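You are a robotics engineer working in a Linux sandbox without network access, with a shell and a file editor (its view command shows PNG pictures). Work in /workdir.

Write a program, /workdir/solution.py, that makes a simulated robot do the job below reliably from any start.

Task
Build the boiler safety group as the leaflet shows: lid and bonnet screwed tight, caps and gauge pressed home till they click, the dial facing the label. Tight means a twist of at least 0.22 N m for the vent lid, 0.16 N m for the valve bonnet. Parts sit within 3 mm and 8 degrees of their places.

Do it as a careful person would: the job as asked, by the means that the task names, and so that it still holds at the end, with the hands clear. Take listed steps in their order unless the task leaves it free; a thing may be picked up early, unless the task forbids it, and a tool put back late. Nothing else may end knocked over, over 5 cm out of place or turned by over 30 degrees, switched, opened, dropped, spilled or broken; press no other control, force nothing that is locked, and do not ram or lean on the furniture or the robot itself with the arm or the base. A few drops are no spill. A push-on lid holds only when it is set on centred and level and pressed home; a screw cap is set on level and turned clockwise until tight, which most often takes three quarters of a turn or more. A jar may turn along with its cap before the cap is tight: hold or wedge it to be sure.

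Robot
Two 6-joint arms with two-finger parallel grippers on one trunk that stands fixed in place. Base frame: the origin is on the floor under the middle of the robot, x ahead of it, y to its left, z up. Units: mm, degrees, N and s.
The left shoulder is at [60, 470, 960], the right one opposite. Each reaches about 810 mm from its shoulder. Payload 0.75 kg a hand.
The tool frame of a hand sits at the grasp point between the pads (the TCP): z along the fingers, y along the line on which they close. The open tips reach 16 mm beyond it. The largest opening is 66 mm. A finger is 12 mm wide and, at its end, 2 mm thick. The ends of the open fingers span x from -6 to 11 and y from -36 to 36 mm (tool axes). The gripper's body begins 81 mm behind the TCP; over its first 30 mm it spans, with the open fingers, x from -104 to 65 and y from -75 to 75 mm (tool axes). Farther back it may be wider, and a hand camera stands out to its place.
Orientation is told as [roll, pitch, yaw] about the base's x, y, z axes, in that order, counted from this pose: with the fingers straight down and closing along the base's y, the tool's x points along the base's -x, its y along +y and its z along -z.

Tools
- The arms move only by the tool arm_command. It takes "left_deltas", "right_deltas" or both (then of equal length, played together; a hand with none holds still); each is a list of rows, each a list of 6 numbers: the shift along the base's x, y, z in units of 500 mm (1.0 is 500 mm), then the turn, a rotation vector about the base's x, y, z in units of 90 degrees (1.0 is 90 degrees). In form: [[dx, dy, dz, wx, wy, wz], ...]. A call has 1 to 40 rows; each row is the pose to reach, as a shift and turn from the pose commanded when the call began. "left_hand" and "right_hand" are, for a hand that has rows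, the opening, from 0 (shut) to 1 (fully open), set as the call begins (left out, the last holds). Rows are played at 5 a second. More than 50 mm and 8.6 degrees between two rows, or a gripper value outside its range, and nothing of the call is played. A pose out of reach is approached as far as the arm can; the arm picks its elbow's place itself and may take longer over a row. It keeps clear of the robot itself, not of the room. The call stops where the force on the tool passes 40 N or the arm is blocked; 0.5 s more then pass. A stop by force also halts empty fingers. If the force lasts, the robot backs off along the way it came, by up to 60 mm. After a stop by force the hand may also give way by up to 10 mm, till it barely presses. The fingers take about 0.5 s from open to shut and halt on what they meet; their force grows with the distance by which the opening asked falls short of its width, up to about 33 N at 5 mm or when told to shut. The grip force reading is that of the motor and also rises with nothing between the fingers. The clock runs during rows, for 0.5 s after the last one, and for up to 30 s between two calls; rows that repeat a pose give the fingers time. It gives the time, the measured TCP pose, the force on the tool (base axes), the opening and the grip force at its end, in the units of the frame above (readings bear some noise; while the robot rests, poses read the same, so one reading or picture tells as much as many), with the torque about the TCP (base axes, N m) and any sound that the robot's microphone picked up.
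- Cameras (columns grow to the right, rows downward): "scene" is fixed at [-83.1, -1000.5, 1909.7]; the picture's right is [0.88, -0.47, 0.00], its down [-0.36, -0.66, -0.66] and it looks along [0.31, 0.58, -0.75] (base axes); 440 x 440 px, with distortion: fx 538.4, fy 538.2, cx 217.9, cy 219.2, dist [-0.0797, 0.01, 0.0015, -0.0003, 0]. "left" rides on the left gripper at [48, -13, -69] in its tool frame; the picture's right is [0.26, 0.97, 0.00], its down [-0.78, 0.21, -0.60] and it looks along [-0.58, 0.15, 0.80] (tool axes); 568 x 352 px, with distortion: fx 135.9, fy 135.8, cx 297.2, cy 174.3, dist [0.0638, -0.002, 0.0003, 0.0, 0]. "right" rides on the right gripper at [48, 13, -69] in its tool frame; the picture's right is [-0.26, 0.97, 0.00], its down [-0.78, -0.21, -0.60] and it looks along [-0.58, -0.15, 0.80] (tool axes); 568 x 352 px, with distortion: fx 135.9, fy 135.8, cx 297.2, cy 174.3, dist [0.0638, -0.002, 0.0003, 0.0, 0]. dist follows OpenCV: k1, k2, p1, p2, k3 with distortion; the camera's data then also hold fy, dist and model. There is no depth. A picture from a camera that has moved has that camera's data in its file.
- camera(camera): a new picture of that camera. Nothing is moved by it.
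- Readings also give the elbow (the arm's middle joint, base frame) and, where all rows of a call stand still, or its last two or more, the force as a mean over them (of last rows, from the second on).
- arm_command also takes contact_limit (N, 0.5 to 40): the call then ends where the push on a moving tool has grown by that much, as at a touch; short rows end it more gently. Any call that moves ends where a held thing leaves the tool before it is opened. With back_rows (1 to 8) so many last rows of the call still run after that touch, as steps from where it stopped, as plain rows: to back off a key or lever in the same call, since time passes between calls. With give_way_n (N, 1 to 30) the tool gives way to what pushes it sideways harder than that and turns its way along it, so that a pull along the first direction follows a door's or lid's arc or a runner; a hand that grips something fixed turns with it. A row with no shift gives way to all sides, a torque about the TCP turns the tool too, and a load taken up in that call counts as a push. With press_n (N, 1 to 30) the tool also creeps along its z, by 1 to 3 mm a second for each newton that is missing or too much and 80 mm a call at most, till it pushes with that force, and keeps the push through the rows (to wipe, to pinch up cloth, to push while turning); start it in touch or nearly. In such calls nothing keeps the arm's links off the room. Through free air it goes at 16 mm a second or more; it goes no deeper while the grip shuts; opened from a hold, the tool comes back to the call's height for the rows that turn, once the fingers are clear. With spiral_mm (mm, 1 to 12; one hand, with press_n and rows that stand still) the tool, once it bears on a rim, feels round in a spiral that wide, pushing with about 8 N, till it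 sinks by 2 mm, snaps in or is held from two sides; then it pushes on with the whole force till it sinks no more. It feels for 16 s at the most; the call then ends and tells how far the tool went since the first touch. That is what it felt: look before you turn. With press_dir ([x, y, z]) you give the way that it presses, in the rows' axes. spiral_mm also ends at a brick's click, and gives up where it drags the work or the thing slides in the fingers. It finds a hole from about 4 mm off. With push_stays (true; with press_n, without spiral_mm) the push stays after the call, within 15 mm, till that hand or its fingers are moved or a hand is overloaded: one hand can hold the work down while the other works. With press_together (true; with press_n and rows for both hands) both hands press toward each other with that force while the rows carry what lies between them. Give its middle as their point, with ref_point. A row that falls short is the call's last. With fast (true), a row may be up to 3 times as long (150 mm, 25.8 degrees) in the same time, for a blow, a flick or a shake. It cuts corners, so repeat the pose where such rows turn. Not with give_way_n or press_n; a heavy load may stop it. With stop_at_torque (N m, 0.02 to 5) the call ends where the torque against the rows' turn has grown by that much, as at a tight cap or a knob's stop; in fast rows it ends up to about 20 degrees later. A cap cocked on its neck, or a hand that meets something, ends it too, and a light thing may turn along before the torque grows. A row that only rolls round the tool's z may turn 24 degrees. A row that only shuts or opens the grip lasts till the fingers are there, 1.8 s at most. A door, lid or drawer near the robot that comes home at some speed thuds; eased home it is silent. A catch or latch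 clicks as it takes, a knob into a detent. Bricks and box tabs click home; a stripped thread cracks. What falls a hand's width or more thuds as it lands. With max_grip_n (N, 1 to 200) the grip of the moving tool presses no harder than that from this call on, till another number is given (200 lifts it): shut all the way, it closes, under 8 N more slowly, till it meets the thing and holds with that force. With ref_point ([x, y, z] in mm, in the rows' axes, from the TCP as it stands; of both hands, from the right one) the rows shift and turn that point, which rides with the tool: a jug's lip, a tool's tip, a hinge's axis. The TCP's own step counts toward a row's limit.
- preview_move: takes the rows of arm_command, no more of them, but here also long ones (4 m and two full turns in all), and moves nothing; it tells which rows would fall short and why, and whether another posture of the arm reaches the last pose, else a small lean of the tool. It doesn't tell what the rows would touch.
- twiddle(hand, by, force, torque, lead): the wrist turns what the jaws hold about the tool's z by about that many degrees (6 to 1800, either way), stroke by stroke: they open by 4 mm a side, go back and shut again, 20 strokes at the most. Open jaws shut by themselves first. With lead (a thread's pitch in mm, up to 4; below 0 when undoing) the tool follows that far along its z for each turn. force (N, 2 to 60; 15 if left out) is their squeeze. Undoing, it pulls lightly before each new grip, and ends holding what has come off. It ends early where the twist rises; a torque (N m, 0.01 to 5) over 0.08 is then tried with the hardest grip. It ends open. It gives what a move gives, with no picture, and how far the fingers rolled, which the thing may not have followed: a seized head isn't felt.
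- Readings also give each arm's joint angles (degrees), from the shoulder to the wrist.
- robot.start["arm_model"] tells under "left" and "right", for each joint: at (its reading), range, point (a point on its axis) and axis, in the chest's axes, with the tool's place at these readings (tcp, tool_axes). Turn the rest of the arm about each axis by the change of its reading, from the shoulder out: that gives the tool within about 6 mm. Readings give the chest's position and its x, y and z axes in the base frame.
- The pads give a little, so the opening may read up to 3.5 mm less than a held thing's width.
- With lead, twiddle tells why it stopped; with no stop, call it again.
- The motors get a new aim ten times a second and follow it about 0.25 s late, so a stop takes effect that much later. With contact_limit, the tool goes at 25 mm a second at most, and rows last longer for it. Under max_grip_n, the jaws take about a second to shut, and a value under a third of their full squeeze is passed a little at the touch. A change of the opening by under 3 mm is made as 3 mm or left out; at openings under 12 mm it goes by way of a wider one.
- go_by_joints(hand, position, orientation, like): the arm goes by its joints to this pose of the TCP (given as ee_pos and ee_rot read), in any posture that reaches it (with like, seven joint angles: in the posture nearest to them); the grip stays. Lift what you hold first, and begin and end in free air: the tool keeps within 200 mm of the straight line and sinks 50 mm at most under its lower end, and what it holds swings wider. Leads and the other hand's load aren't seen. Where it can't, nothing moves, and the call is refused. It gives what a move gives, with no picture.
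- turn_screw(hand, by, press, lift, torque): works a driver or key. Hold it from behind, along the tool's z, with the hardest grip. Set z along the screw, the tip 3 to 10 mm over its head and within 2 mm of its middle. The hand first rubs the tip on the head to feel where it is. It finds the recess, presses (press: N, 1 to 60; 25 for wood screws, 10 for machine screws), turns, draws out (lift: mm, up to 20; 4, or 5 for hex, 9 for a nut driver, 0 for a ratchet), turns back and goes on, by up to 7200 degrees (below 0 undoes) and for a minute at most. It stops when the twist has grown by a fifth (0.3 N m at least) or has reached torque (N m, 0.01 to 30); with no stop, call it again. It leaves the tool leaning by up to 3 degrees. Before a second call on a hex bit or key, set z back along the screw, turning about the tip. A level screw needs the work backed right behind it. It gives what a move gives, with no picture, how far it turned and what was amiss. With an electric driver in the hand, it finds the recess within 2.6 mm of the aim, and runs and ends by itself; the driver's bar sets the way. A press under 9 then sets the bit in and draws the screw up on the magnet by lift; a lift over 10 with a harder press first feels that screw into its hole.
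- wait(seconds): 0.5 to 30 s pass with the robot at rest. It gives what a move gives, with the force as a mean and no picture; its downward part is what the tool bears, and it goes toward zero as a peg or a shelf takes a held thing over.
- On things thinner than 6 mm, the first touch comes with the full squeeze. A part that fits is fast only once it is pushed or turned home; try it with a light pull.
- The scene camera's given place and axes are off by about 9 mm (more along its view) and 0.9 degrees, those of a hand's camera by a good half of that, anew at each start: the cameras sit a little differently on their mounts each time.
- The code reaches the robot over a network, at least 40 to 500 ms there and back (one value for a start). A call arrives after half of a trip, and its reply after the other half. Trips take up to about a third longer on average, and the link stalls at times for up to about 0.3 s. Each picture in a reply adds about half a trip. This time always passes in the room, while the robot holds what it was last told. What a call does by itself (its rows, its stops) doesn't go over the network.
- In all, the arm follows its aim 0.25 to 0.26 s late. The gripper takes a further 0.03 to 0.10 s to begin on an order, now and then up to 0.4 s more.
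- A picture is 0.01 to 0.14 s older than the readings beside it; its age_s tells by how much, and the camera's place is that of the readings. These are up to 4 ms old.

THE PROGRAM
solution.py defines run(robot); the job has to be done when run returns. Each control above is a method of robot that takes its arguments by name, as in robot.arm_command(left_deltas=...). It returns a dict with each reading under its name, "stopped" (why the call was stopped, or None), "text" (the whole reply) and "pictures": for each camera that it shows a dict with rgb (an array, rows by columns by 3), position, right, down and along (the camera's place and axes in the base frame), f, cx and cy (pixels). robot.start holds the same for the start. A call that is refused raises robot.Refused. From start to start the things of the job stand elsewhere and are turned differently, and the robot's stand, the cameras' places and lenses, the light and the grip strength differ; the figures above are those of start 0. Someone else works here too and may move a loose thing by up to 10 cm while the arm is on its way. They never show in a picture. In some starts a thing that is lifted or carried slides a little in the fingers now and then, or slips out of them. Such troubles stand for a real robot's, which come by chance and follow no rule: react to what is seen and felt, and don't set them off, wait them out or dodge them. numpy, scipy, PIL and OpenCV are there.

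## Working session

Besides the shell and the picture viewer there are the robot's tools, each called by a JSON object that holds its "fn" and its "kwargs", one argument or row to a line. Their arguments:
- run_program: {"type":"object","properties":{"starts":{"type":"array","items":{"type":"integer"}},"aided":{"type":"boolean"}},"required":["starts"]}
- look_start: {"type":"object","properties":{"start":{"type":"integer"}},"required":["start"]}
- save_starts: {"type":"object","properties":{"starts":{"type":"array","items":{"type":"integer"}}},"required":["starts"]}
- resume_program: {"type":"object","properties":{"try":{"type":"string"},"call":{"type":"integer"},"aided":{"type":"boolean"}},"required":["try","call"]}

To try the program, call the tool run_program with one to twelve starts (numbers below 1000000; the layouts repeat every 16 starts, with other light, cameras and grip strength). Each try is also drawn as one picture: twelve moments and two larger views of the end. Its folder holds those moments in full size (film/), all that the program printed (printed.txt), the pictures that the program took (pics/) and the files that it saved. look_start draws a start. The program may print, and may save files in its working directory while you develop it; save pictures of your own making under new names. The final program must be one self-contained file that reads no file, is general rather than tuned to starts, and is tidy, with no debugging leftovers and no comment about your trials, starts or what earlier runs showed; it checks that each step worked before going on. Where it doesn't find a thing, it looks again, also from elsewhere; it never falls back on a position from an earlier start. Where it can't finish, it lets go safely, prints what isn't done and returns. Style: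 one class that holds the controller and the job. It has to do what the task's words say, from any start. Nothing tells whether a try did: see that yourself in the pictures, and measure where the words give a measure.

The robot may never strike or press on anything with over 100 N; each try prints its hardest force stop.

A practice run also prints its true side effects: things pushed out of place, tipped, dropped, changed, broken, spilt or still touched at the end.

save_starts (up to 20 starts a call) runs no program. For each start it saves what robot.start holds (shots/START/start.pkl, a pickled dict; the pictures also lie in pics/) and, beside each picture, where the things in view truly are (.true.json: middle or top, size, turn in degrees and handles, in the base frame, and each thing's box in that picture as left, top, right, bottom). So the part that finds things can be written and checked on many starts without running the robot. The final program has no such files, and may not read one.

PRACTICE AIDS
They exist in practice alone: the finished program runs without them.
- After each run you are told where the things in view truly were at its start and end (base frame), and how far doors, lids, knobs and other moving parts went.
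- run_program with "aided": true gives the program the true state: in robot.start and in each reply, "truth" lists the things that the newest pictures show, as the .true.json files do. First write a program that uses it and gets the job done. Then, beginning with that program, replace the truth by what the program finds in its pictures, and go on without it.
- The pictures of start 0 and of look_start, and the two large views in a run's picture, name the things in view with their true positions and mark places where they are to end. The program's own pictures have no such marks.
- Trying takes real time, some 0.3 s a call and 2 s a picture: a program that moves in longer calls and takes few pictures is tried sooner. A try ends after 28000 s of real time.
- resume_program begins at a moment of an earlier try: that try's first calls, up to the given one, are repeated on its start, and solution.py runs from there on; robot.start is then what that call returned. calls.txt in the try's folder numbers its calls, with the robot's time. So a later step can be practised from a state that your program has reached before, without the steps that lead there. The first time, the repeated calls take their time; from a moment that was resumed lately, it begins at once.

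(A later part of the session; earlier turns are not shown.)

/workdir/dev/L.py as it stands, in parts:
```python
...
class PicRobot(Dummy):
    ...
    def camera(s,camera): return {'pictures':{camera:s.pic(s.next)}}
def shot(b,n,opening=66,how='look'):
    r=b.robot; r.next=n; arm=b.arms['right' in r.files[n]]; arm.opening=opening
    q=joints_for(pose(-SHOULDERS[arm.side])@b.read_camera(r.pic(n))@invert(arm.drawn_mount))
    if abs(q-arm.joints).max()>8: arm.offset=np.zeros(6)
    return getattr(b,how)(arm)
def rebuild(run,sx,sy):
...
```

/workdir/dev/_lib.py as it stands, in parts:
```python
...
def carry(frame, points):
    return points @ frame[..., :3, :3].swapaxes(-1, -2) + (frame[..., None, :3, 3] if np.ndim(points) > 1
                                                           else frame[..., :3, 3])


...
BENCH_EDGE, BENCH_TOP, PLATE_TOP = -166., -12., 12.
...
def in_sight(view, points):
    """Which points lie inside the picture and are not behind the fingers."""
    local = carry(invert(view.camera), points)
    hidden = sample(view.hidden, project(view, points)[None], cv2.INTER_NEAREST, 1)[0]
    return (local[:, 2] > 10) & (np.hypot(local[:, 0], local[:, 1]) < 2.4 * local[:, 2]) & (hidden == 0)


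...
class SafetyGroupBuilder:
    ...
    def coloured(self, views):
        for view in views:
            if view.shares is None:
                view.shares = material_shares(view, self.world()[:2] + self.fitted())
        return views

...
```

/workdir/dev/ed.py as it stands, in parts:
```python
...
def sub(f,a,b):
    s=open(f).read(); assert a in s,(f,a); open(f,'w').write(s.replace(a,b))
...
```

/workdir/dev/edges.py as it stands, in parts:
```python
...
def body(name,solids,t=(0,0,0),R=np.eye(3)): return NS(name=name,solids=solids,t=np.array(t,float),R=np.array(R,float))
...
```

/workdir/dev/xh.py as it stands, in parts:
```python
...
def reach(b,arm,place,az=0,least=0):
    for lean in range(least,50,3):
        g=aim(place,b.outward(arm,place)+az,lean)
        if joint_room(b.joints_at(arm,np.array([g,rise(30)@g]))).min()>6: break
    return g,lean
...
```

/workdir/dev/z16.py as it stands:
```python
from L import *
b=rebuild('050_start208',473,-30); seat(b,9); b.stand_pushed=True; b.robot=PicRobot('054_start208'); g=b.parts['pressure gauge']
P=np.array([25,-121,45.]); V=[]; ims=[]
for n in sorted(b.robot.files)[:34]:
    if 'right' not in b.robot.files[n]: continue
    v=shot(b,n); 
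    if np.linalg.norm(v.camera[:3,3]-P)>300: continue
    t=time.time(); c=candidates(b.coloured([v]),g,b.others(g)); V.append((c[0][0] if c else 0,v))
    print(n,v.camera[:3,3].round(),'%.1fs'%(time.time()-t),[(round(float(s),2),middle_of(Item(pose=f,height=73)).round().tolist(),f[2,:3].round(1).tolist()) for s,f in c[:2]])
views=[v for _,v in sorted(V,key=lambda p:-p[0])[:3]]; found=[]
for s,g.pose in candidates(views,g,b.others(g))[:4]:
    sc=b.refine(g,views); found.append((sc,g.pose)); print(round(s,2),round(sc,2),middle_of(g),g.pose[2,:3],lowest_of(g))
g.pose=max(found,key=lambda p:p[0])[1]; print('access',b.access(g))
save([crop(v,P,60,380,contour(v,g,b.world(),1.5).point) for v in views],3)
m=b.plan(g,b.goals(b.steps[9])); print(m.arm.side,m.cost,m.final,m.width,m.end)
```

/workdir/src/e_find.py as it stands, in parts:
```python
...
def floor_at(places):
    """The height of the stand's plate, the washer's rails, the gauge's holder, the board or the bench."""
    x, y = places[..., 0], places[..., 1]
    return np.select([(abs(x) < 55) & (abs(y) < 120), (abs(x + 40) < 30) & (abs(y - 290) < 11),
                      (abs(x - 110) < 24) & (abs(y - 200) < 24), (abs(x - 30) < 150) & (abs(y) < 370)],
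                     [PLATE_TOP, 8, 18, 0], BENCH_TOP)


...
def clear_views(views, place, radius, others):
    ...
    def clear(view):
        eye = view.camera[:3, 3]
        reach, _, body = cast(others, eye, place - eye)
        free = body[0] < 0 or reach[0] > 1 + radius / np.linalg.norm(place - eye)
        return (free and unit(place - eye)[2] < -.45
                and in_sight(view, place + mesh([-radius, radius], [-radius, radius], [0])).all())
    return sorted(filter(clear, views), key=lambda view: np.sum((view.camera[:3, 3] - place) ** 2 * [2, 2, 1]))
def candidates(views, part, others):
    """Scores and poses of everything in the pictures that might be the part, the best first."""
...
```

```bash
cd /workdir/dev; cat ../src/n_job.py
```

```text
    # ------------------------------------------------------------------------------------------ handling parts

    @staticmethod
    def way_out(tool):
        """The steepest way up that runs along the pads."""
        return unit(Z - tool[2, 1] * tool[:3, 1])

    def take(self, part, move):
        """Grips a part as planned, after a last look at it, and lifts it. For a part that lies flat, the fingertips
        go down onto the board."""
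        arm, part.pose = move.arm, move.start
        goal = part.pose @ invert(move.grip)
        away = self.way_out(goal)
        self.make_way(arm)
        self.travel(arm, pose(40 * away) @ goal, opening=self.opened(move.width), max_grip_n=part.squeeze)
        view = self.look(arm)
        score = self.refine(part, [view])
        self.note('take', part, arm.side, 'w', move.width, 'cost %.0f' % move.cost, 'lean %.0f' % angle_between(goal[:3, 2], -Z), move.final, 'score %.2f' % score, gap(part.pose, move.start)[:3], views=[view])
        if score < .17:
            raise Trouble(f'the {part.name} is no longer where it was')
        goal = part.pose @ invert(move.grip)
        self.failed_grips.append(goal)
        if not self.slide(arm, pose(6 * away) @ goal, step=10, contact_limit=20):
            raise Trouble(f'the hand met something on its way to the {part.name}')
        self.steer(arm, pose(6 * away) @ goal, 0 * Z, 1, 3)
        self.steer(arm, goal, 0 * Z, 1.3, 3)
        if np.linalg.norm(gap(goal, self.tool(arm))[:3]) > 7:
            raise Trouble(f'the hand does not get down to the {part.name}')
        if carry(part.pose, part.hull)[:, 2].max() < carry(goal, finger_points(move.width))[:, 2].min() + 3:
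            self.slide(arm, rise(-4) @ goal, step=3, free=False)
        before = self.tool(arm)
        self.set_fingers(arm, 0, rows=6)
        self.note('shut', part, gap(before, goal)[:3], gap(self.tool(arm), before)[:3], arm.opening)
        if not -5 < arm.opening - move.width < 3:
            self.set_fingers(arm, self.opened(move.width))
            raise Trouble(f'the fingers missed the {part.name}')
        tool, held = self.tool(arm), invert(move.grip)
        grip = invert(tool) @ part.pose @ held
        grip = nudge(grip, np.r_[-grip[1, 3] * Y, swing(grip[:3, 1], Y)])
        arm.load, part.grip, part.width, part.last_rest = part, grip @ move.grip, move.width, part.pose
        self.failed_grips.pop()
        self.slide(arm, rise(30) @ tool, step=10)

    def both_views(self, arm):
        return [self.look(eye) for eye in (arm, self.watcher) if eye]

    def check_load(self, arm):
        """Measures how the part sits in the fingers, and tells how well it shows. It is taken to have slid only if
        that fits clearly better."""
        views, part = self.both_views(arm), arm.load
        tool, world, fits = self.tool(arm), self.world(), []
        start = part.pose
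        for shift, angle, radii in ((1, 2, (3, 2, 2)), (5, 12, (12, 8, 6, 4, 3, 2, 2))):
            part.pose = start
            spread = hinged(variance([shift, .5, shift], [.7, angle, .7]), tool[:3, :3], start[:3, 3] - tool[:3, 3])
            fits.append(fit_body(part, views, world, spread, radii))
        fit = fits[int(fits[1].support > fits[0].support + .1)]
        part.pose, part.grip = fit.pose, invert(tool) @ fit.pose
        self.note('load', part, *[(gap(invert(tool) @ f.pose, invert(tool) @ start)[[0, 1, 2, 4]], round(f.support, 2), f.count) for f in fits], views=views)
        return fit.support

    def foot(self, arm):
        """Where the held part's lower end is, seen from the stand."""
        return (invert(self.stand.pose) @ self.tool(arm) @ arm.load.grip)[:3, 3]

    def let_go(self, arm):
        part, tool = arm.load, self.tool(arm)
        part.pose, part.grip, arm.load = tool @ part.grip, None, None
        self.set_fingers(arm, self.opened(part.width), rows=3)
        if arm.opening < self.opened(part.width) - 5:
            self.set_fingers(arm, arm.opening, rows=1)
            self.slide(arm, rise(10) @ tool, step=3)
            self.set_fingers(arm, self.opened(part.width), rows=3)
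        self.slide(arm, pose(45 * self.way_out(tool)) @ tool, step=12)

    def set_down(self, arm, frame):
        """Leaves the held part on the board."""
        part = arm.load
        self.travel(arm, rise(25) @ frame @ invert(part.grip))
        part.last_rest = frame
        self.check_load(arm)
        self.slide(arm, rise(7) @ frame @ invert(part.grip), step=8)
        self.slide(arm, rise(-4) @ frame @ invert(part.grip), step=3, free=False)
        self.let_go(arm)
        part.pose = pose(np.r_[part.pose[:2, 3], frame[2, 3]], frame[:3, :3])

    def reach_round(self, arm, tool, opening):
        """Brings the open fingers down round something on the stand."""
        self.make_way(arm)
        self.travel(arm, rise(40) @ tool, opening=opening, max_grip_n=200)
        self.look(arm)
        if not self.slide(arm, tool, step=10, contact_limit=20):
            raise Trouble('the hand met something on the stand')

    def shift_stand(self, place):
        """Takes the stand by the gauge's socket and slides it over the board. The arm yields, so it aims beyond."""
        azimuth, lean = mesh(range(0, 360, 10), range(0, 50, 5)).T
        tools, maps = self.on_arc(carry(self.stand.pose, SOCKET + 69 * Z), azimuth, lean), self.obstacles(None)
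        cost = np.array([self.rate(arm, tools, np.full(len(tools), 30), maps) for arm in self.arms])
        if not np.isfinite(cost.min()):
            raise Trouble('neither hand can get at the stand')
        arm, tool = self.arms[cost.min(1).argmin()], tools[cost.min(0).argmin()]
        self.reach_round(arm, tool, self.opened(30))
        self.steer(arm, tool, 0 * Z, 1, 3)
        self.set_fingers(arm, 0, rows=6)
        before = self.tool(arm)
        goal, lead = pose((place - self.stand.pose[:3, 3]) * [1, 1, 0]) @ before, np.zeros(3)
        for _ in range(6):
            self.slide(arm, pose(lead) @ goal, step=3, free=False)
            miss = gap(goal, self.tool(arm))[:3] * [1, 1, 0]
            self.note('shifting', None, lead, miss, arm.force.round())
            if np.linalg.norm(miss) < 3:
                break
            lead = np.clip(lead + .8 * miss, -30, 30)
        self.follow(arm, arm.joints[None], free=False)
        self.stand.pose = pose(gap(self.tool(arm), before)[:3] * [1, 1, 0]) @ self.stand.pose
        self.note('shifted', None, place, self.stand.pose[:3, 3], arm.opening, arm.force.round(), cost.min())
        self.stand_pushed = True
        self.set_fingers(arm, self.opened(30), rows=3)
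        self.slide(arm, rise(70) @ self.tool(arm), step=12)
        self.look(arm)

    def upright(self, arm, place, yaw):
        """The tool pose that has the held part upright at a place on the stand."""
        return self.stand.pose @ pose(place) @ spin(2, yaw) @ invert(arm.load.grip)

    def wiggle_down(self, arm, place, yaw):
        """Lowers a ring in small circles over a rim at that place, so that no side of it stays on the rim."""
        share = np.linspace(0, 1, 33)[:, None]
        places = place + 1.5 * spin(2, 4 * 360 * share[:, 0])[:, :3, 0] + (2 - 8 * share) * Z
        self.follow(arm, self.joints_near(arm, self.upright(arm, places, yaw)), hold=0, free=False)
        self.note('wiggled', arm.load, self.foot(arm) - place, arm.force.round())

    def lower(self, arm, step, place, yaw, height, feel):
        """Lowers the held part from above a place. If it catches, it may feel round for the hole; if it then
        sinks beside the site, it is lifted again. Returns whether its foot came down to about that height."""
        if step.part.solids[0].bore:
            self.wiggle_down(arm, place + step.mouth * Z, yaw)
        enough = min(height + (10 if step.rest == step.home else 3), step.mouth - 3)
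        low = min(height - 2 * (height == step.rest), step.mouth - 7)
        for level in np.linspace(step.mouth - 7, low, int(np.ceil((step.mouth - 7 - low) / 11)) + 1):
            self.slide(arm, self.upright(arm, place + level * Z, yaw), step=3, free=False)
            self.note('lower', arm.load, level, self.foot(arm) - step.site, arm.force.round())
            if self.foot(arm)[2] > max(level + 4.5, enough):
                break
        if feel and self.foot(arm)[2] > enough:
            self.send(arm, np.tile(arm.joints + arm.play, (3, 1)), press_n=5, press_dir=[0, 0, -1], spiral_mm=5)
            self.note('spiral', arm.load, self.foot(arm) - step.site, arm.force.round())
            foot = self.foot(arm) - step.site
            if np.hypot(*foot[:2]) > 9:
                self.slide(arm, rise(step.mouth + 5 - foot[2]) @ self.tool(arm), step=6)
            elif foot[2] < height - 1 and height > step.rest:
                self.slide(arm, rise(height - foot[2]) @ self.tool(arm), step=3)
        return self.foot(arm)[2] < enough

    def release_height(self, arm, step, yaw, strict):
        """The height at which the fingers have room to open, as the part now sits in them."""
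        heights = self.release_heights(step)
        tools = self.upright(arm, step.site + (heights[:, None] + 1) * Z, yaw)
        cost = self.rate(arm, tools, np.full(len(tools), arm.load.width), self.obstacles(arm.load)) + .25 * heights
        if strict and not np.isfinite(cost.min()):
            raise Trouble(f'the {arm.load.name} has slid in the fingers')
        return heights[::-1][cost[::-1].argmin()]

    def insert(self, arm, step, end):
        """Carries the held part to its site and lowers it into place, measuring it anew before each try."""
        part, planned, yaw = arm.load, arm.load.grip, heading((invert(self.stand.pose) @ end)[:3, 0])
        above = step.site + (step.mouth + 5) * Z
        self.travel(arm, self.upright(arm, above + 20 * Z, yaw))
        self.watch(arm, carry(self.stand.pose, above + 5 * Z))
        self.check_load(arm)
        step.reached, part.last_rest = True, self.stand.pose @ pose(step.site + step.rest * Z) @ spin(2, yaw)
        for count, aside in enumerate(PECKS):
            self.slide(arm, self.upright(arm, above + 3 * Z, yaw), step=6)
            self.check_load(arm)
            slid = abs(gap(part.grip, planned))
            height = self.release_height(arm, step, yaw, slid[3:].max() > 8 or slid[:3].max() > 6)
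            self.steer(arm, self.upright(arm, above + aside, yaw), part.grip[:3, 3], .7)
            self.note('aimed', arm.load, self.foot(arm) - step.site, height)
            if self.lower(arm, step, step.site + aside, yaw, height, feel=count > 0 and part.name not in PLIANT):
                return
            self.stand_pushed = True
        raise Trouble(f'the {part.name} does not go in')

    def push_down(self, arm, force, **options):
        """Pushes straight down from where the tool is."""
        joints = self.joints_near(arm, rise(-1) @ self.tool(arm))
        self.follow(arm, joints[None], hold=4, free=False, push=force, **options)

    def press_home(self, arm, clicks):
        """Pushes harder and harder till one click more than the given number has been heard."""
        for force in (6, 10, 14, 18, 23, 28, 34):
            if self.clicks > clicks:
                break
            self.push_down(arm, force)
            self.note('press', arm.load, force, self.foot(arm), arm.force.round(), self.clicks - clicks)
        self.follow(arm, arm.joints[None], free=False)
        self.stand_pushed = True
        return self.clicks > clicks

    def is_seated(self, step, views, height):
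        """Fits a part on the stand to the pictures, and tells whether it sits at its site with its foot that low."""
        part, seat, fits = step.part, pose(step.site + height * Z), []
        part.seat, before = None, part.pose
        for lift in (0, 4, 8, 12):
            part.pose = self.stand.pose @ rise(lift) @ seat
            fits.append(fit_body(part, views, self.world(), variance([.7, .7, 3], [2.5, 2.5, 5]), (4, 3, 2, 2)))
        fit = max(fits, key=lambda fit: fit.support)
        part.pose, miss = fit.pose, gap(invert(self.stand.pose) @ fit.pose, seat)
        self.note('seat', part, *[(f.pose[2, 3].round(1), round(f.support, 2), f.count) for f in fits], miss, views=views)
        if fit.support < .25:
            part.pose = before
        elif np.hypot(*miss[:2]) < 4 and miss[2] < 2.8 and np.linalg.norm(miss[3:]) < 7:
            part.seat = seat
        return part.seat is not None

    def inspect(self, step):
        """Pictures of a site from two sides."""
        place = carry(self.stand.pose, step.site + (step.home + step.part.height - 10) * Z)
        return [self.look_at(self.nearest_arm(place), place, 150, turned, 50) for turned in (-40, 40)]

    # ------------------------------------------------------------------------------------------------ screwing

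    @staticmethod
    def on_arc(place, azimuth, lean):
        return aim(place, azimuth, lean) @ pose((-2.4, 0, -6))

    def widest_arc(self, part, place, width):
        """The arm, the lean and the azimuths between which a cap can be turned farthest in one stroke."""
        maps, arcs = self.obstacles(part), []
        for arm in self.arms:
            azimuths = self.outward(arm, place) + np.arange(150, -151, -5.)
            for lean in range(0, 50, 5):
                cost = self.rate(arm, self.on_arc(place, azimuths, lean), np.full(len(azimuths), width), maps)
                for count in range(8, 30, 3):
                    costs = np.lib.stride_tricks.sliding_window_view(cost, count).mean(1)
                    arcs.append((5 * count - .5 * lean - 6 * costs.min(), arm, lean, azimuths[costs.argmin():][:count]))
        worth, *best = max(arcs, key=lambda arc: arc[0])
        if not np.isfinite(worth):
            raise Trouble(f'no hand has room to turn the {part.name}')
        return best

    def stroke(self, arm, place, azimuths, lean, **options):
        """Moves the tool round a place. Returns whether it came through."""
        path = self.joints_near(arm, self.on_arc(carry(self.stand.pose, place), azimuths, lean))
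        return self.follow(arm, self.paced(arm, path, 20, 6), **options)

    def tighten(self, arm, place, azimuths, lean, twist):
        """Turns in small steps till the twist is well past what is asked, or the fingers slide under more than that."""
        felt = []
        for azimuth in azimuths[1:10, None]:
            self.stroke(arm, place, azimuth, lean, free=False)
            felt.append(arm.twist)
            if arm.twist > 2 * twist + .1:
                break
        self.note('tighten', None, felt)
        return max(felt) > 2 * twist + .1 or np.median(felt[-4:]) > twist + .12

    def screw(self, step):
        """Turns a cap clockwise, stroke by stroke, till it is tight."""
        part, (height, width) = step.part, step.part.waist
        place, opening, stiff = step.site + (step.home + height + 2) * Z, width + 16, False
        arm, lean, azimuths = self.widest_arc(part, carry(self.stand.pose, place), width)

        def start():
            return self.on_arc(carry(self.stand.pose, place), azimuths[0], lean)
        self.reach_round(arm, start(), opening)
        for _ in range(8 + 300 // len(azimuths)):
            self.steer(arm, start(), np.array([2.4, 0, 6]), 1, 2)
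            self.set_fingers(arm, 0, rows=4)
            if not -5 < arm.opening - width < 3:
                raise Trouble(f'the fingers missed the {part.name}')
            before, tight = self.tool(arm), False
            if stiff:
                stiff, tight = False, self.tighten(arm, place, azimuths, lean, step.twist)
            else:
                stiff = not self.stroke(arm, place, azimuths[1:], lean, free=False, stop_at_torque=.2)
            turned = -gap(self.tool(arm), before)[5]
            step.turned += turned
            self.note('stroke', part, arm.side, lean, turned, step.turned, arm.twist, arm.force.round(), stiff, tight)
            self.set_fingers(arm, opening)
            if tight:
                self.slide(arm, rise(40) @ self.tool(arm), step=12)
                self.stand_pushed = True
                return
            self.stroke(arm, place + 2 * Z, azimuths[azimuths >= min(azimuths[0] - turned, azimuths[0])][::-1], lean)
        raise Trouble(f'the {part.name} does not get tight')

    # ------------------------------------------------------------------------------------------------- the job

    @staticmethod
    def release_heights(step):
        """The heights at which a part may be let go. One that only lies there may drop the last bit."""
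        return np.arange(step.rest, step.mouth - 5, 4)[:5 if step.rest == step.home else 1]

    def goals(self, step):
        """The poses in which a part may be let go at its site."""
        height, yaw = mesh(self.release_heights(step), np.arange(0, 360 if step.part.round else 1, 10)).T
        return self.stand.pose @ pose(step.site + height[:, None] * Z) @ spin(2, yaw)

    def fetch(self, step):
        """Gets a part into a hand, in a grip that suits its site, by way of stopovers if need be."""
        for _ in range(5):
            self.find(step.part)
            if not np.isfinite(self.access(step.part)):
                self.shift_stand(self.best_stand_place(step.part))
                continue
            move = self.plan(step.part, self.goals(step))
            self.take(step.part, move)
            if move.final:
                return move
            if move.end[2, 3] > step.home:
                self.insert(move.arm, step, move.end)
                self.let_go(move.arm)
            else:
                self.set_down(move.arm, move.end)
        raise Trouble(f'the {step.part.name} can not be turned the right way')

    def set_on(self, step):
        """Sets a part on its site, presses it home if it is a push fit, and gives pictures of it."""
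        move = self.fetch(step)
        clicks = self.clicks
        self.insert(move.arm, step, move.end)
        step.clicked = step.pushed and self.press_home(move.arm, clicks)
        self.let_go(move.arm)
        if step.pushed and not step.clicked:
            raise Trouble(f'the {step.part.name} did not click')
        return self.both_views(move.arm) if self.watcher else self.inspect(step)

    def fit(self, step):
        """Does one step of the leaflet, or what is left of it."""
        name, height = step.part.name, step.rest if step.twist else step.home
        placed = step.clicked if step.pushed else step.reached
        if not (placed and self.is_seated(step, self.inspect(step), height)):
            if not self.is_seated(step, self.set_on(step), height):
                raise Trouble(f'the {name} does not sit right')
        if step.twist:
            self.screw(step)
            if not self.is_seated(step, self.inspect(step), step.home):
                raise Trouble(f'the {name} is not screwed down')
        step.done = True

    def put_away(self, arm):
        """Leaves the held part on a free patch of the board."""
        part = arm.load
        held = spin(2, np.arange(0, 360, 20.)) @ pose(axes=(self.tool(arm) @ part.grip)[:3, :3])
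        proper = np.concatenate([self.equivalents(part, frame) for frame in self.stopovers(part) if frame[2, 3] < 40])
        poses = np.concatenate([proper] + [self.resting(part, place, held) for place in self.free_patches(part)])
        maps, widths = self.obstacles(part), np.full(len(poses), part.width)
        for drop in range(0, 40, 4):
            cost = self.rate(arm, rise(drop) @ poses @ invert(part.grip), widths, maps)
            cost[len(proper):] += 100
            if np.isfinite(cost.min()):
                break
        self.set_down(arm, rise(drop) @ poses[-1 - cost[::-1].argmin()])
        next(step for step in self.steps if step.part is part).reached = False

    def free_hands(self):
        """Empties both hands after a trouble and takes them clear of the work. A part that has slipped out is first
        looked for where it was last taken or brought."""
        self.stand_pushed = True
        for arm in self.arms:
            tool = self.tool(arm)
            if arm.load and arm.opening < 2.5:
                part, arm.load = arm.load, None
                part.pose, part.grip = part.last_rest, None
            if not arm.load:
                self.set_fingers(arm, arm.opening + 10)
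            if tool[2, 3] < 180:
                self.slide(arm, rise(30) @ tool, step=10)
        for arm in self.arms:
            if arm.load:
                self.make_way(arm)
                self.put_away(arm)

    def attempt(self, work, tries):
        """Tries a piece of work till it succeeds, freeing the hands after each trouble or failed computation."""
        for count in range(tries):
            try:
                if count:
                    self.free_hands()
                work()
                return True
            except (Trouble, ValueError) as trouble:
                print(f'Trouble: {trouble}.')
                self.note('TROUBLE', None, str(trouble))
        return False

    def finish(self):
        self.free_hands()
        for arm in self.arms:
            self.park(arm)

    def build(self):
        if self.attempt(self.find_bearings, 2):
            self.spot(self.parts.values(), self.views)
            for step in self.steps:
                if not self.attempt(lambda: self.fit(step), 10):
                    break
        self.attempt(self.finish, 3)
        left = [step.part.name for step in self.steps if not step.done]
        print('Not fitted: ' + ', '.join(left) + '.' if left else 'The safety group is built.')
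```

View /workdir/v/a.png

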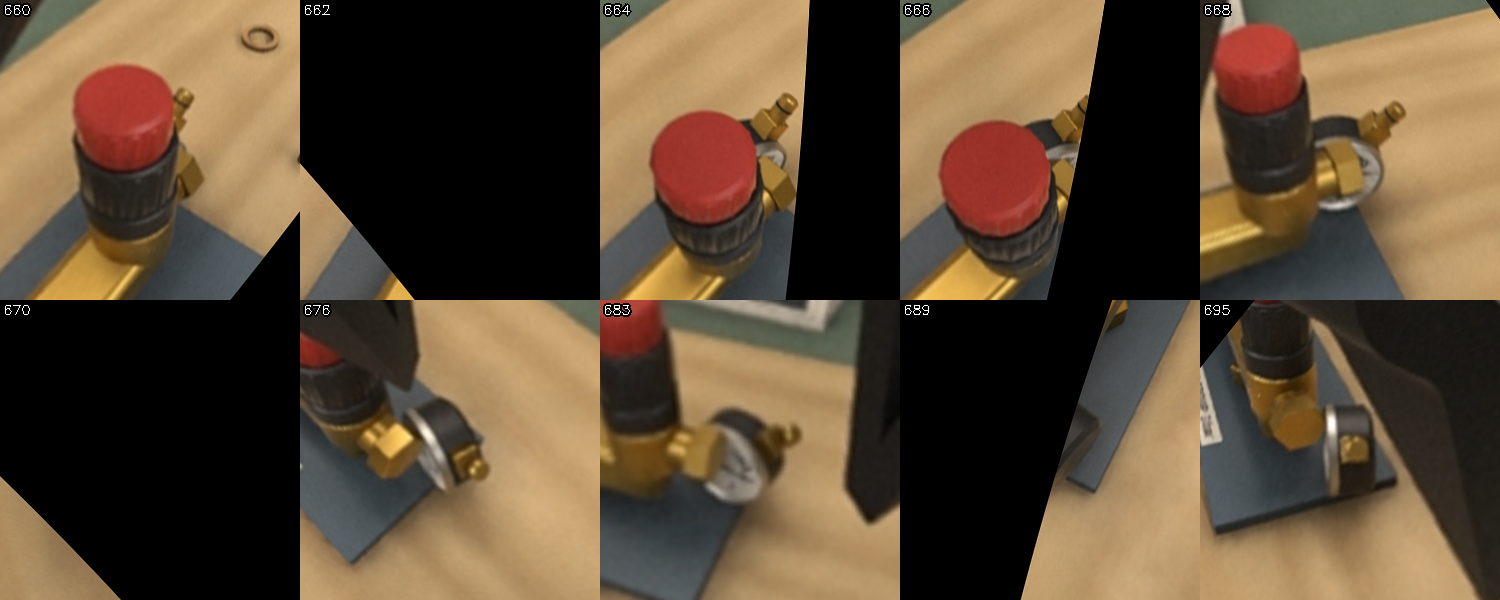

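```bash
cd /workdir/dev; grep -n "PLATE_TOP\|BENCH_TOP" ../src/*.py | head -20; sed -n 1,70p ../src/b_shapes.py; cat ../src/d_parts.py; cat ed.py e1.py | head -40
```

```text
../src/b_shapes.py:46:BENCH_EDGE, BENCH_TOP, PLATE_TOP = -166., -12., 12.
../src/b_shapes.py:50:    block('wood', (-120, -370, BENCH_TOP), (180, 370, 0)),
../src/b_shapes.py:51:    block('bench', (BENCH_EDGE, -900, -40), (600, 900, BENCH_TOP), exact=False),
../src/e_find.py:34:                     [PLATE_TOP, 8, 18, 0], BENCH_TOP)
# ---------------------------------------------------------------------------------------------------- things

def log_colour(rgb):
    """Log brightness, a red-to-green and a blue-to-yellow balance."""
    red, green, blue = np.moveaxis(np.log(np.maximum(np.asarray(rgb, np.float32), 0) + 8), -1, 0)
    return np.stack([green, red - green + .55 * (blue - green), blue - green], -1)


def board_colour(tones):
    """The commonest log colour among pixels that ought to show the board. It serves as the white balance."""
    guess = np.median(tones, 0)
    for width in (2, 1.5, 1, 1):
        near = np.all(abs(tones - guess) < width * np.array([.3, .03, .06]), 1)
        guess = np.median(tones[near], 0) if near.any() else guess
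    return guess


# Log colour of each material against the board's, and its spread.
COLOURS = {
    'wood': ((-.08, 0, 0), (.16, .025, .035)), 'bench': ((-.37, -.175, .17), (.18, .025, .035)),
    'plate': ((-.65, -.065, .37), (.25, .025, .04)), 'rim': ((-1.14, -.02, .22), (.2, .04, .06)),
    'brass': ((-.3, -.15, -.36), (.7, .06, .16)), 'white': ((0, 0, .22), (.22, .025, .04)),
    'black': ((-1, .01, .2), (.28, .035, .08)), 'red': ((-.8, .68, .14), (.35, .16, .09)),
    'fibre': ((-.65, .5, .08), (.2, .12, .06)), 'steel': ((-.35, .01, .19), (.3, .025, .045)),
    'oak': ((-.45, .05, -.09), (.3, .03, .06)), 'finger': ((-1.6, 0, .22), (.4, .07, .1)),
    'room': ((-.2, 0, .2), (.8, .08, .12))}
MATERIAL = {name: k for k, name in enumerate(COLOURS)}
COLOUR_MEAN, COLOUR_SPREAD = np.array(list(COLOURS.values())).swapaxes(0, 1)
COLOUR_STEP = COLOUR_MEAN[:, None] - COLOUR_MEAN
CONTRAST = COLOUR_STEP / (COLOUR_SPREAD[:, None] ** 2 + COLOUR_SPREAD ** 2)
CONTRAST /= np.sum(CONTRAST * COLOUR_STEP, -1, keepdims=True) + 1e-9


def disc(material, radius, low, high, at=(0, 0, 0), axis=2, bore=0, exact=True):
    """A cylinder along an axis. Only the edges of exact solids are measured against."""
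    axes = np.roll(np.eye(3), 2 - axis, 1)
    return Item(material=MATERIAL[material], pose=pose(at + axes[:, 2] * (low + high) / 2, axes), round=True,
                half=np.array([radius, radius, (high - low) / 2]), bore=bore, exact=exact)


def block(material, low, high, exact=True):
    return Item(material=MATERIAL[material], pose=pose(np.add(low, high) / 2), round=False,
                half=np.subtract(high, low) / 2, bore=0, exact=exact)


BENCH_EDGE, BENCH_TOP, PLATE_TOP = -166., -12., 12.
WORKSPACE = np.array([[-200, -560], [235, 560]])
VENT, SOCKET, VALVE = 75 * Y, 0 * Y, -75 * Y
BOARD = Item(name='board', pose=np.eye(4), solids=[
    block('wood', (-120, -370, BENCH_TOP), (180, 370, 0)),
    block('bench', (BENCH_EDGE, -900, -40), (600, 900, BENCH_TOP), exact=False),
    block('oak', (86.3, 176.3, 0), (134.2, 224.2, 18)), block('oak', (-70, 279, 0), (-10, 285, 8), exact=False),
    block('oak', (-70, 295, 0), (-10, 301, 8), exact=False), disc('oak', 3.4, 0, 13, (-40, -200, 0), exact=False),
    disc('oak', 15, 0, 2.5, (40, -290, 0), bore=11, exact=False)])
STAND = Item(name='stand', pose=np.eye(4), solids=[
    block('plate', (-55, -120, 11.1), (55, 120, 11.5)), block('rim', (-55, -120, 0), (55, 120, 11.1), exact=False),
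    block('white', (-51.7, -55.3, 11.3), (-38.3, 55.3, 12.3)), disc('brass', 17, 11, 31, exact=False),
    block('brass', (-14.95, -83.5, 30.7), (14.95, 83.2, 54.1)), disc('brass', 11.8, 54, 71.7, SOCKET, bore=5.2),
    disc('brass', 24.8, 54.1, 87.9, VENT, bore=17.5), disc('brass', 20.6, 87.5, 99.9, VENT, bore=17.5),
    disc('brass', 18.85, 50.1, 77.6, VALVE, bore=11.3), disc('brass', 14.9, 77, 89.6, VALVE, bore=11.3),
    disc('brass', 15, -120, -80, (0, 0, 63), 1, exact=False)])

# A finger in the tool frame, y counted from its pad: sections of z, x from, x to, y from, y to.
FINGER = np.array([[16, -2.6, 7.4, 0, 1.5], [-17, -14, 14.2, 3, 14.7], [-35, -20.5, 17, 5, 31],
                   [-50, -25.5, 29, 6, 26], [-85, -38, 12, 8, 44]])
HAND_BODY = [block('finger', (-27, -78, -112), (35, 78, -79)), block('finger', (35, -30, -100), (70, 30, -62)),
             block('finger', (-114, -32, -147), (0, 32, -88)), block('finger', (-42, -36, -300), (42, 36, -110))]
FINGER_CORNERS = np.array([[7.4, .4, 16.1], [-2.4, .1, 15.8], [-24.5, 6.2, -47.1], [14.2, 14.7, -16.7]])


# ----------------------------------------------------------------------------------------------------- parts

# Places on the pads (in the tool frame) that may meet a part, and how much each is disliked.
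PAD_SPOTS = np.array([[2.4, 0, 0, 0], [2.4, 0, 6, .7], [2.4, 0, 10.5, 2], [2.4, 0, 14, 5], [5.5, 0, 14.3, 6],
                      [-.7, 0, 14.3, 6]])


def touches(solid, points):
    """Which sets of points reach into a solid."""
    local = abs(carry(invert(solid.pose), points))
    if solid.round:
        local[..., :2] = np.hypot(local[..., :1], local[..., 1:2])
    return np.all(local < solid.half, -1).any(-1)


def grips_on(holds, solids):
    """Every pose of a part in the tool frame. A hold is a frame whose y is the closing line, a width and a cost."""
    pitch, spot = mesh(np.arange(-180, 180, 5), range(len(PAD_SPOTS))).T
    spots, rows = PAD_SPOTS[spot.astype(int)], []
    for frame, width, cost in holds:
        tools = frame @ aim(0 * Z, 0, pitch) @ pose(-spots[:, :3])
        fingers = carry(tools, finger_points(width + 5, -40))
        free = ~np.any([touches(solid, fingers) for solid in solids], 0)
        rows.append((invert(tools[free]), np.full(free.sum(), width), cost + spots[free, 3]))
    poses, widths, costs = map(np.concatenate, zip(*rows))
    return Item(pose=poses, width=widths, cost=costs)


def corners(solid):
    """Points that span a solid."""
    ring = spin(2, np.arange(0, 360, 30.))[:, :3, 0] if solid.round else mesh([-1, 1], [-1, 1], [0])
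    return carry(solid.pose, np.vstack([ring - Z, ring + Z]) * solid.half)


def make_parts():
    """The kit's parts. Each has its origin in the middle of its lower end and its axis along z. Its area is that of
    its main colours from above, and its tilts are those at which it comes to rest."""
    def part(name, height, area, tilts, holds, solids, squeeze=200, round=True):
        hull = np.vstack([corners(solid) for solid in solids])
        return Item(name=name, height=height, area=area, tilts=tilts, solids=solids, hull=hull, round=round,
                    size=np.linalg.norm(hull - height / 2 * Z, axis=1).max(), squeeze=squeeze,
                    grips=grips_on(holds, solids), waist=(holds[0][0][2, 3], holds[0][1]),
                    colours={solid.material for solid in solids[:2]},
                    pose=None, grip=None, seat=None, last_rest=None, looks=0)

    def across(height, width, cost=0):
        return rise(height), width, cost

    def end_to_end(height):
        return rise(height / 2) @ spin(0, 90), height, 15
    return [
        part('float', 48, 1200, (0, 90), [across(23, 33.2), across(41, 11.6, 1)],
             [disc('white', 16.6, 1, 28), disc('white', 15.5, 0, 29.5), disc('white', 5.8, 29, 47),
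              disc('white', 4.5, 29, 48)]),
        part('fibre washer', 3, 550, (0,), [across(1.8, 50), across(4.2, 50, 10)],
             [disc('fibre', 25, 0, 3, bore=21.4)], squeeze=8),
        part('vent lid', 32, 2000, (0, 90, 154), [across(13, 50.2)],
             [disc('brass', 25.1, 0, 20.7), disc('brass', 23.5, 0, 22.3), disc('brass', 4.5, 19, 31),
              disc('brass', 3.5, 19, 32)]),
        part('vent cap', 15, 280, (0, 90), [across(8.5, 16.4)], [disc('black', 8.2, 0, 13.5), disc('black', 7, 0, 15)]),
        part('valve spindle', 60, 450, (0, 97), [across(48, 6)],
             [disc('brass', 10, 2, 4.8), disc('brass', 3, 4, 59.6), disc('black', 9.8, 0, 2)]),
        part('spring', 34, 450, (0, 90), [across(24, 14.6)], [disc('steel', 7.3, 1, 33)]),
        part('spring collar', 9, 300, (0, 90), [across(5, 18.8)], [disc('brass', 9.4, 0, 9)]),
        part('valve bonnet', 52, 1600, (0, 93),
             [across(30, 34.6), across(19, 34.6, 3), across(37, 34.6, 3), across(7, 37.4, 8), across(47, 14, 14),
              end_to_end(52)],
             [disc('black', 18.7, 0, 13.5), disc('black', 17.3, 13, 41.6), disc('black', 7, 40, 52)]),
        part('valve cap', 18, 800, (0, 90), [across(10, 30.2)], [disc('red', 15.1, 0, 16.3), disc('red', 13.5, 0, 18)]),
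        part('pressure gauge', 73, 1900, (0, 90, -90),
             [(pose((aside, 0, 48)) @ spin(0, roll + flip), 49.6, (roll / 20) ** 2 + 3 * abs(aside))
              for aside in (0, -5, 5) for roll in range(-70, 71, 10) for flip in (0, 180)]
             + [(rise(48) @ spin(2, side), 23.6, 0) for side in (-90, 90)]
             + [(rise(6.5) @ spin(2, roll), 10, 25) for roll in range(0, 360, 15)],
             [disc('black', 24.8, -9, 9, 48 * Z, 0), disc('white', 24.3, -12.05, -11, 48 * Z, 0, exact=False),
              disc('black', 22.4, 0, 11.6, 48 * Z, 0), disc('steel', 25, -12, -9, 48 * Z, 0),
              block('brass', (-6.2, -6.2, 13.3), (6.2, 6.2, 25)), disc('brass', 5, .5, 13.3)], round=False)]


# The leaflet's order: each part's site, and the height of its foot at the mouth, when set on and when home.
STEPS = (('float', VENT, 100.5, 60, 60),
         ('fibre washer', VENT, 100.5, 88, 88),
         ('vent lid', VENT, 100.5, 95, 91),
         ('vent cap', VENT, 123, 116, 114),
         ('valve spindle', VALVE, 90, 66, 66),
         ('spring', VALVE, 126, 72, 72),
         ('spring collar', VALVE, 126, 106, 106),
         ('valve bonnet', VALVE, 126, 83, 78),
         ('valve cap', VALVE, 130, 122.5, 120.7),
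         ('pressure gauge', SOCKET, 72, 62, 59))
TWISTS = {'vent lid': .22, 'valve bonnet': .16}
CAPS = ('vent cap', 'valve cap')
PUSH_FITS = CAPS + ('pressure gauge',)
# Parts that would cock in the fingers if they were rubbed over a rim, and where a part is aimed on each try.
PLIANT = ('fibre washer', 'valve spindle', 'spring', 'spring collar')
PECKS = np.array([[0, 0, 0], [0, 0, 0], [0, 0, 0], [1, 0, 0], [-1, 0, 0], [0, 1, 0], [0, -1, 0],
                  [1.2, 1.2, 0], [-1.2, -1.2, 0], [1.2, -1.2, 0], [-1.2, 1.2, 0]])


# ------------------------------------------------------------------------------------------- room for the hand

MAP_CORNER, MAP_SHAPE, MAP_STEP = np.array([-430., -680]), (430, 680), 2.
# What the hands keep clear of: the things beside the board and, in the base frame, the robot's own platform.
NEIGHBOURS = Item(pose=np.eye(4), solids=[block('room', (100, 478, 0), (215, 680, 62))])
PLATFORM = block('room', (-200, -900, 0), (190, 900, 845))


def heights(bodies):
    """A map of the highest point above each place, with the leaflet as a slope behind the board."""
    places = MAP_CORNER + MAP_STEP * mesh(*map(np.arange, MAP_SHAPE)).reshape(*MAP_SHAPE, 2)
    top = np.float32(np.where(abs(places[..., 1] - 40) < 310, np.clip((places[..., 0] - 225) / .36, -60, 260), -60))
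    for body in bodies:
        for solid in body.solids:
            frame = body.pose @ solid.pose
            reach = abs(frame[:2, :3]) @ solid.half
            low, high = np.maximum((frame[:2, 3] + [-reach, reach] - MAP_CORNER) // MAP_STEP, 0).astype(int)
            window = np.s_[low[0]:high[0] + 2, low[1]:high[1] + 2]
            starts = np.insert(places[window], 2, 400, -1)
            if starts.size:
                depth = cast([Item(pose=body.pose, solids=[solid])], starts, -Z)[0]
                top[window] = np.maximum(top[window], 400 - depth.reshape(starts.shape[:2]))
    return top


def widened(top, margin):
    size = 2 * round(margin / MAP_STEP) + 1
    return cv2.dilate(top, cv2.getStructuringElement(cv2.MORPH_ELLIPSE, (size, size)))


def headroom(top, points):
    """How far the lowest of each set of points lies above the map."""
    cells = np.clip(np.rint((points[..., :2] - MAP_CORNER) / MAP_STEP).astype(int), 0, np.subtract(MAP_SHAPE, 1))
    return (points[..., 2] - top[cells[..., 0], cells[..., 1]]).min(-1)


def finger_points(opening, reach=-60):
    """Points on both fingers, up to the given z of the tool, for each of several openings."""
    z, share_x, share_y, side = mesh([z for z in (16, 11, 5, -2, -10, -18, -27, -37, -48, -60) if z >= reach],
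                                     [0, .33, .67, 1], [0, 1], [-1, 1]).T
    back, front, inner, outer = (np.interp(-z, -FINGER[:, 0], column) for column in FINGER.T[1:])
    points = np.c_[back + share_x * (front - back), side * (inner + share_y * (outer - inner)), z]
    return points + np.multiply.outer(np.asarray(opening) / 2, side[:, None] * Y)


def hand_points(sign):
    """Points on the rail, the camera, its housing and the wrist."""
    return np.vstack([mesh([-25, 4, 33], np.linspace(-76, 76, 11), [-81, -111]),
                      mesh([44, 68], np.array([-2, -26]) * sign, [-68, -92]),
                      mesh([-112, -92, -71, -50], [-28, -9, 9, 28], [-92, -118, -145]),
                      mesh([-40, 40], [-30, 0, 30], [-130, -160, -190, -220, -245])])


import os
os.chdir('/workdir/src')
def sub(f,a,b):
    s=open(f).read(); assert a in s,(f,a); open(f,'w').write(s.replace(a,b))
def between(f,a,z,b):
    s=open(f).read(); i=s.index(a); j=s.index(z,i) if z else len(s); open(f,'w').write(s[:i]+b+s[j:])
from ed import *
between('e_find.py',"    found, span = [], np.linspace","        scores = np.mean([silhouette_scores",'''    found, span = [], np.linspace(-1, 1, 23) * (.5 * part.size + 8)
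    slanted = (30,) if part.height < 20 else tuple(tilt + more for tilt in part.tilts[1:3] for more in (-10, 10))
    rests = [(spin(1, tilt), .015 * (tilt != 0)) for tilt in part.tilts]
    rests += [(spin(1, tilt), .035) for tilt in slanted if on_step(place, part.size)]
    rests += [(spin(0, roll), .035) for roll in range(60, 301, 30) if not part.round]
    for rest, rarity in rests:
        frames = spin(2, np.arange(0, 360 if rarity or not part.round else 1, 10.)) @ rest @ rise(-part.height / 2)
        middles = mesh(place[0] + span, place[1] + span, np.arange(-9, 12.1, 3))
        doubt = rarity + .005 * abs(middles[:, 2])
        middles[:, 2] += floor_at(middles) - carry(frames[0], part.hull)[:, 2].min()
''')
sub('e_find.py','''    """For each way in which a part may rest near a place, its best score and pose; the best of them first."""''','''    """For each way in which a part may rest near a place (level, across a step, or the gauge on its rim), its best
    score and pose; the best of them first."""''')
```

```bash
cd /workdir/dev; cat > e1.py <<'E'
from ed import *
sub('e_find.py','''        free = body[0] < 0 or reach[0] > 1 + radius / np.linalg.norm(place - eye)
''','''        free = body[0] < 0 or reach[0] > 1 + radius / np.linalg.norm(place - eye)
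        free = free or eye[2] + reach[0] * (place - eye)[2] < PLATE_TOP
''')
E
python e1.py; cat > z18.py <<'E'
from L import *
b=rebuild('050_start208',473,-30); b.robot=PicRobot('050_start208')
ns=sorted(b.robot.files)
print(len(ns))
import subprocess
for n in ns[18:60:2]:
    v=shot(b,n)
    if not in_sight(v,np.array([[0,0,12.]])).all(): continue
    b.coloured([v]); out=[]
    for p in b.parts.values():
        c=candidates([v],p,[b.stand])
        c=[(round(float(s),2),carry(f,p.height/2*Z).round().tolist()) for s,f in c if floor_at(carry(f,p.height/2*Z))==PLATE_TOP and s>.15]
        if c: out.append((p.name,c[0]))
    print(n,v.camera[:3,3].round(),out,flush=True)
E
(timeout 500 python z16.py > z16.out 2>&1 &) ; timeout 300 python z18.py; cat z16.out
```

```text
569
59 [-123.  113.  166.] []
74 [-51. 110. 226.] []
78 [-49. 112. 210.] []
89 [-52. 114. 214.] []
94 [-61. 344. 143.] []
110 [-52. 113. 192.] []
113 [-51. 114. 179.] [('vent cap', (0.19, [33.0, -31.0, 26.0]))]
126 [-53. 115. 208.] []
147 [-50. 110. 205.] []
150 [-49. 116. 184.] []
161 [-54. 112. 219.] []
165 [-50.  36. 205.] []
```

```bash
sleep 120; cd /workdir/dev; cat z16.out; pgrep -af z16
```

```text
660 [-63.  -4. 237.] 0.8s []
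662 [ -9. -64. 238.] 0.5s []
664 [-46. -44. 246.] 5.6s [(-0.11, [-34.0, -34.0, 48.0], [0.0, 0.0, 1.0]), (-0.14, [-39.0, -47.0, 47.0], [0.0, 0.5, -0.9])]
666 [-41. -56. 242.] 5.6s [(-0.1, [-35.0, -25.0, 48.0], [0.0, 0.0, 1.0]), (-0.14, [-40.0, -43.0, 24.0], [-1.0, 0.0, 0.0])]
668 [-151.  -50.  245.] 5.6s [(-0.09, [-62.0, -27.0, 12.0], [-1.0, 0.0, 0.0]), (-0.09, [-70.0, -62.0, 36.0], [0.0, 0.0, 1.0])]
670 [ 42. -79. 220.] 1.1s []
676 [ -34. -181.  245.] 7.3s [(0.24, [27.0, -120.0, 43.0], [0.0, -0.9, -0.5]), (0.14, [30.0, -115.0, 37.0], [0.0, -1.0, -0.0])]
683 [-161. -190.  245.] 13.1s [(0.15, [27.0, -119.0, 43.0], [0.0, -0.9, -0.5]), (0.09, [32.0, -119.0, 37.0], [0.0, -1.0, -0.0])]
689 [  60. -186.  239.] 0.8s []
695 [ -42. -310.  245.] 7.2s [(0.1, [24.0, -124.0, 36.0], [0.0, 0.0, 1.0]), (0.09, [28.0, -114.0, 43.0], [0.0, -0.9, -0.5])]
707 [  75. -303.  245.] 0.9s []
728 [-65.   7. 246.] 5.1s [(-0.08, [-38.0, 26.0, 48.0], [0.0, 0.0, 1.0]), (-0.14, [-38.0, -4.0, 24.0], [-1.0, 0.0, 0.0])]
730 [-62.   9. 241.] 0.7s []
734 [ -4. -21. 208.] 0.5s []
740 [ -41. -130.  246.] 6.7s [(0.27, [27.0, -119.0, 43.0], [0.0, -0.9, -0.5]), (0.17, [27.0, -119.0, 40.0], [0.0, 0.9, -0.5])]
746 [-176. -137.  244.] 0.7s []
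753 [  41. -103.  233.] 0.8s []
0.36 0.52 [  27.88 -120.22   40.35] [-0.05 -0.74 -0.68] 7.947175162490318
0.25 0.34 [  24.06 -120.3    43.08] [ 0.11  0.7  -0.71] 9.591819589703022
0.24 0.5 [  27.74 -120.3    40.09] [-0.08 -0.78 -0.63] 7.76452422931186
0.21 0.29 [  23.43 -118.05   42.62] [ 0.82  0.07 -0.56] 12.205177311003759
access 12.103296917927874
Traceback (most recent call last):
  File "/workdir/dev/z16.py", line 15, in <module>
    m=b.plan(g,b.goals(b.steps[9])); print(m.arm.side,m.cost,m.final,m.width,m.end)
  File "/workdir/dev/_lib.py", line 1456, in plan
    raise Trouble(f'neither hand can take the {part.name} where it has to go')
_lib.Trouble: neither hand can take the pressure gauge where it has to go
```

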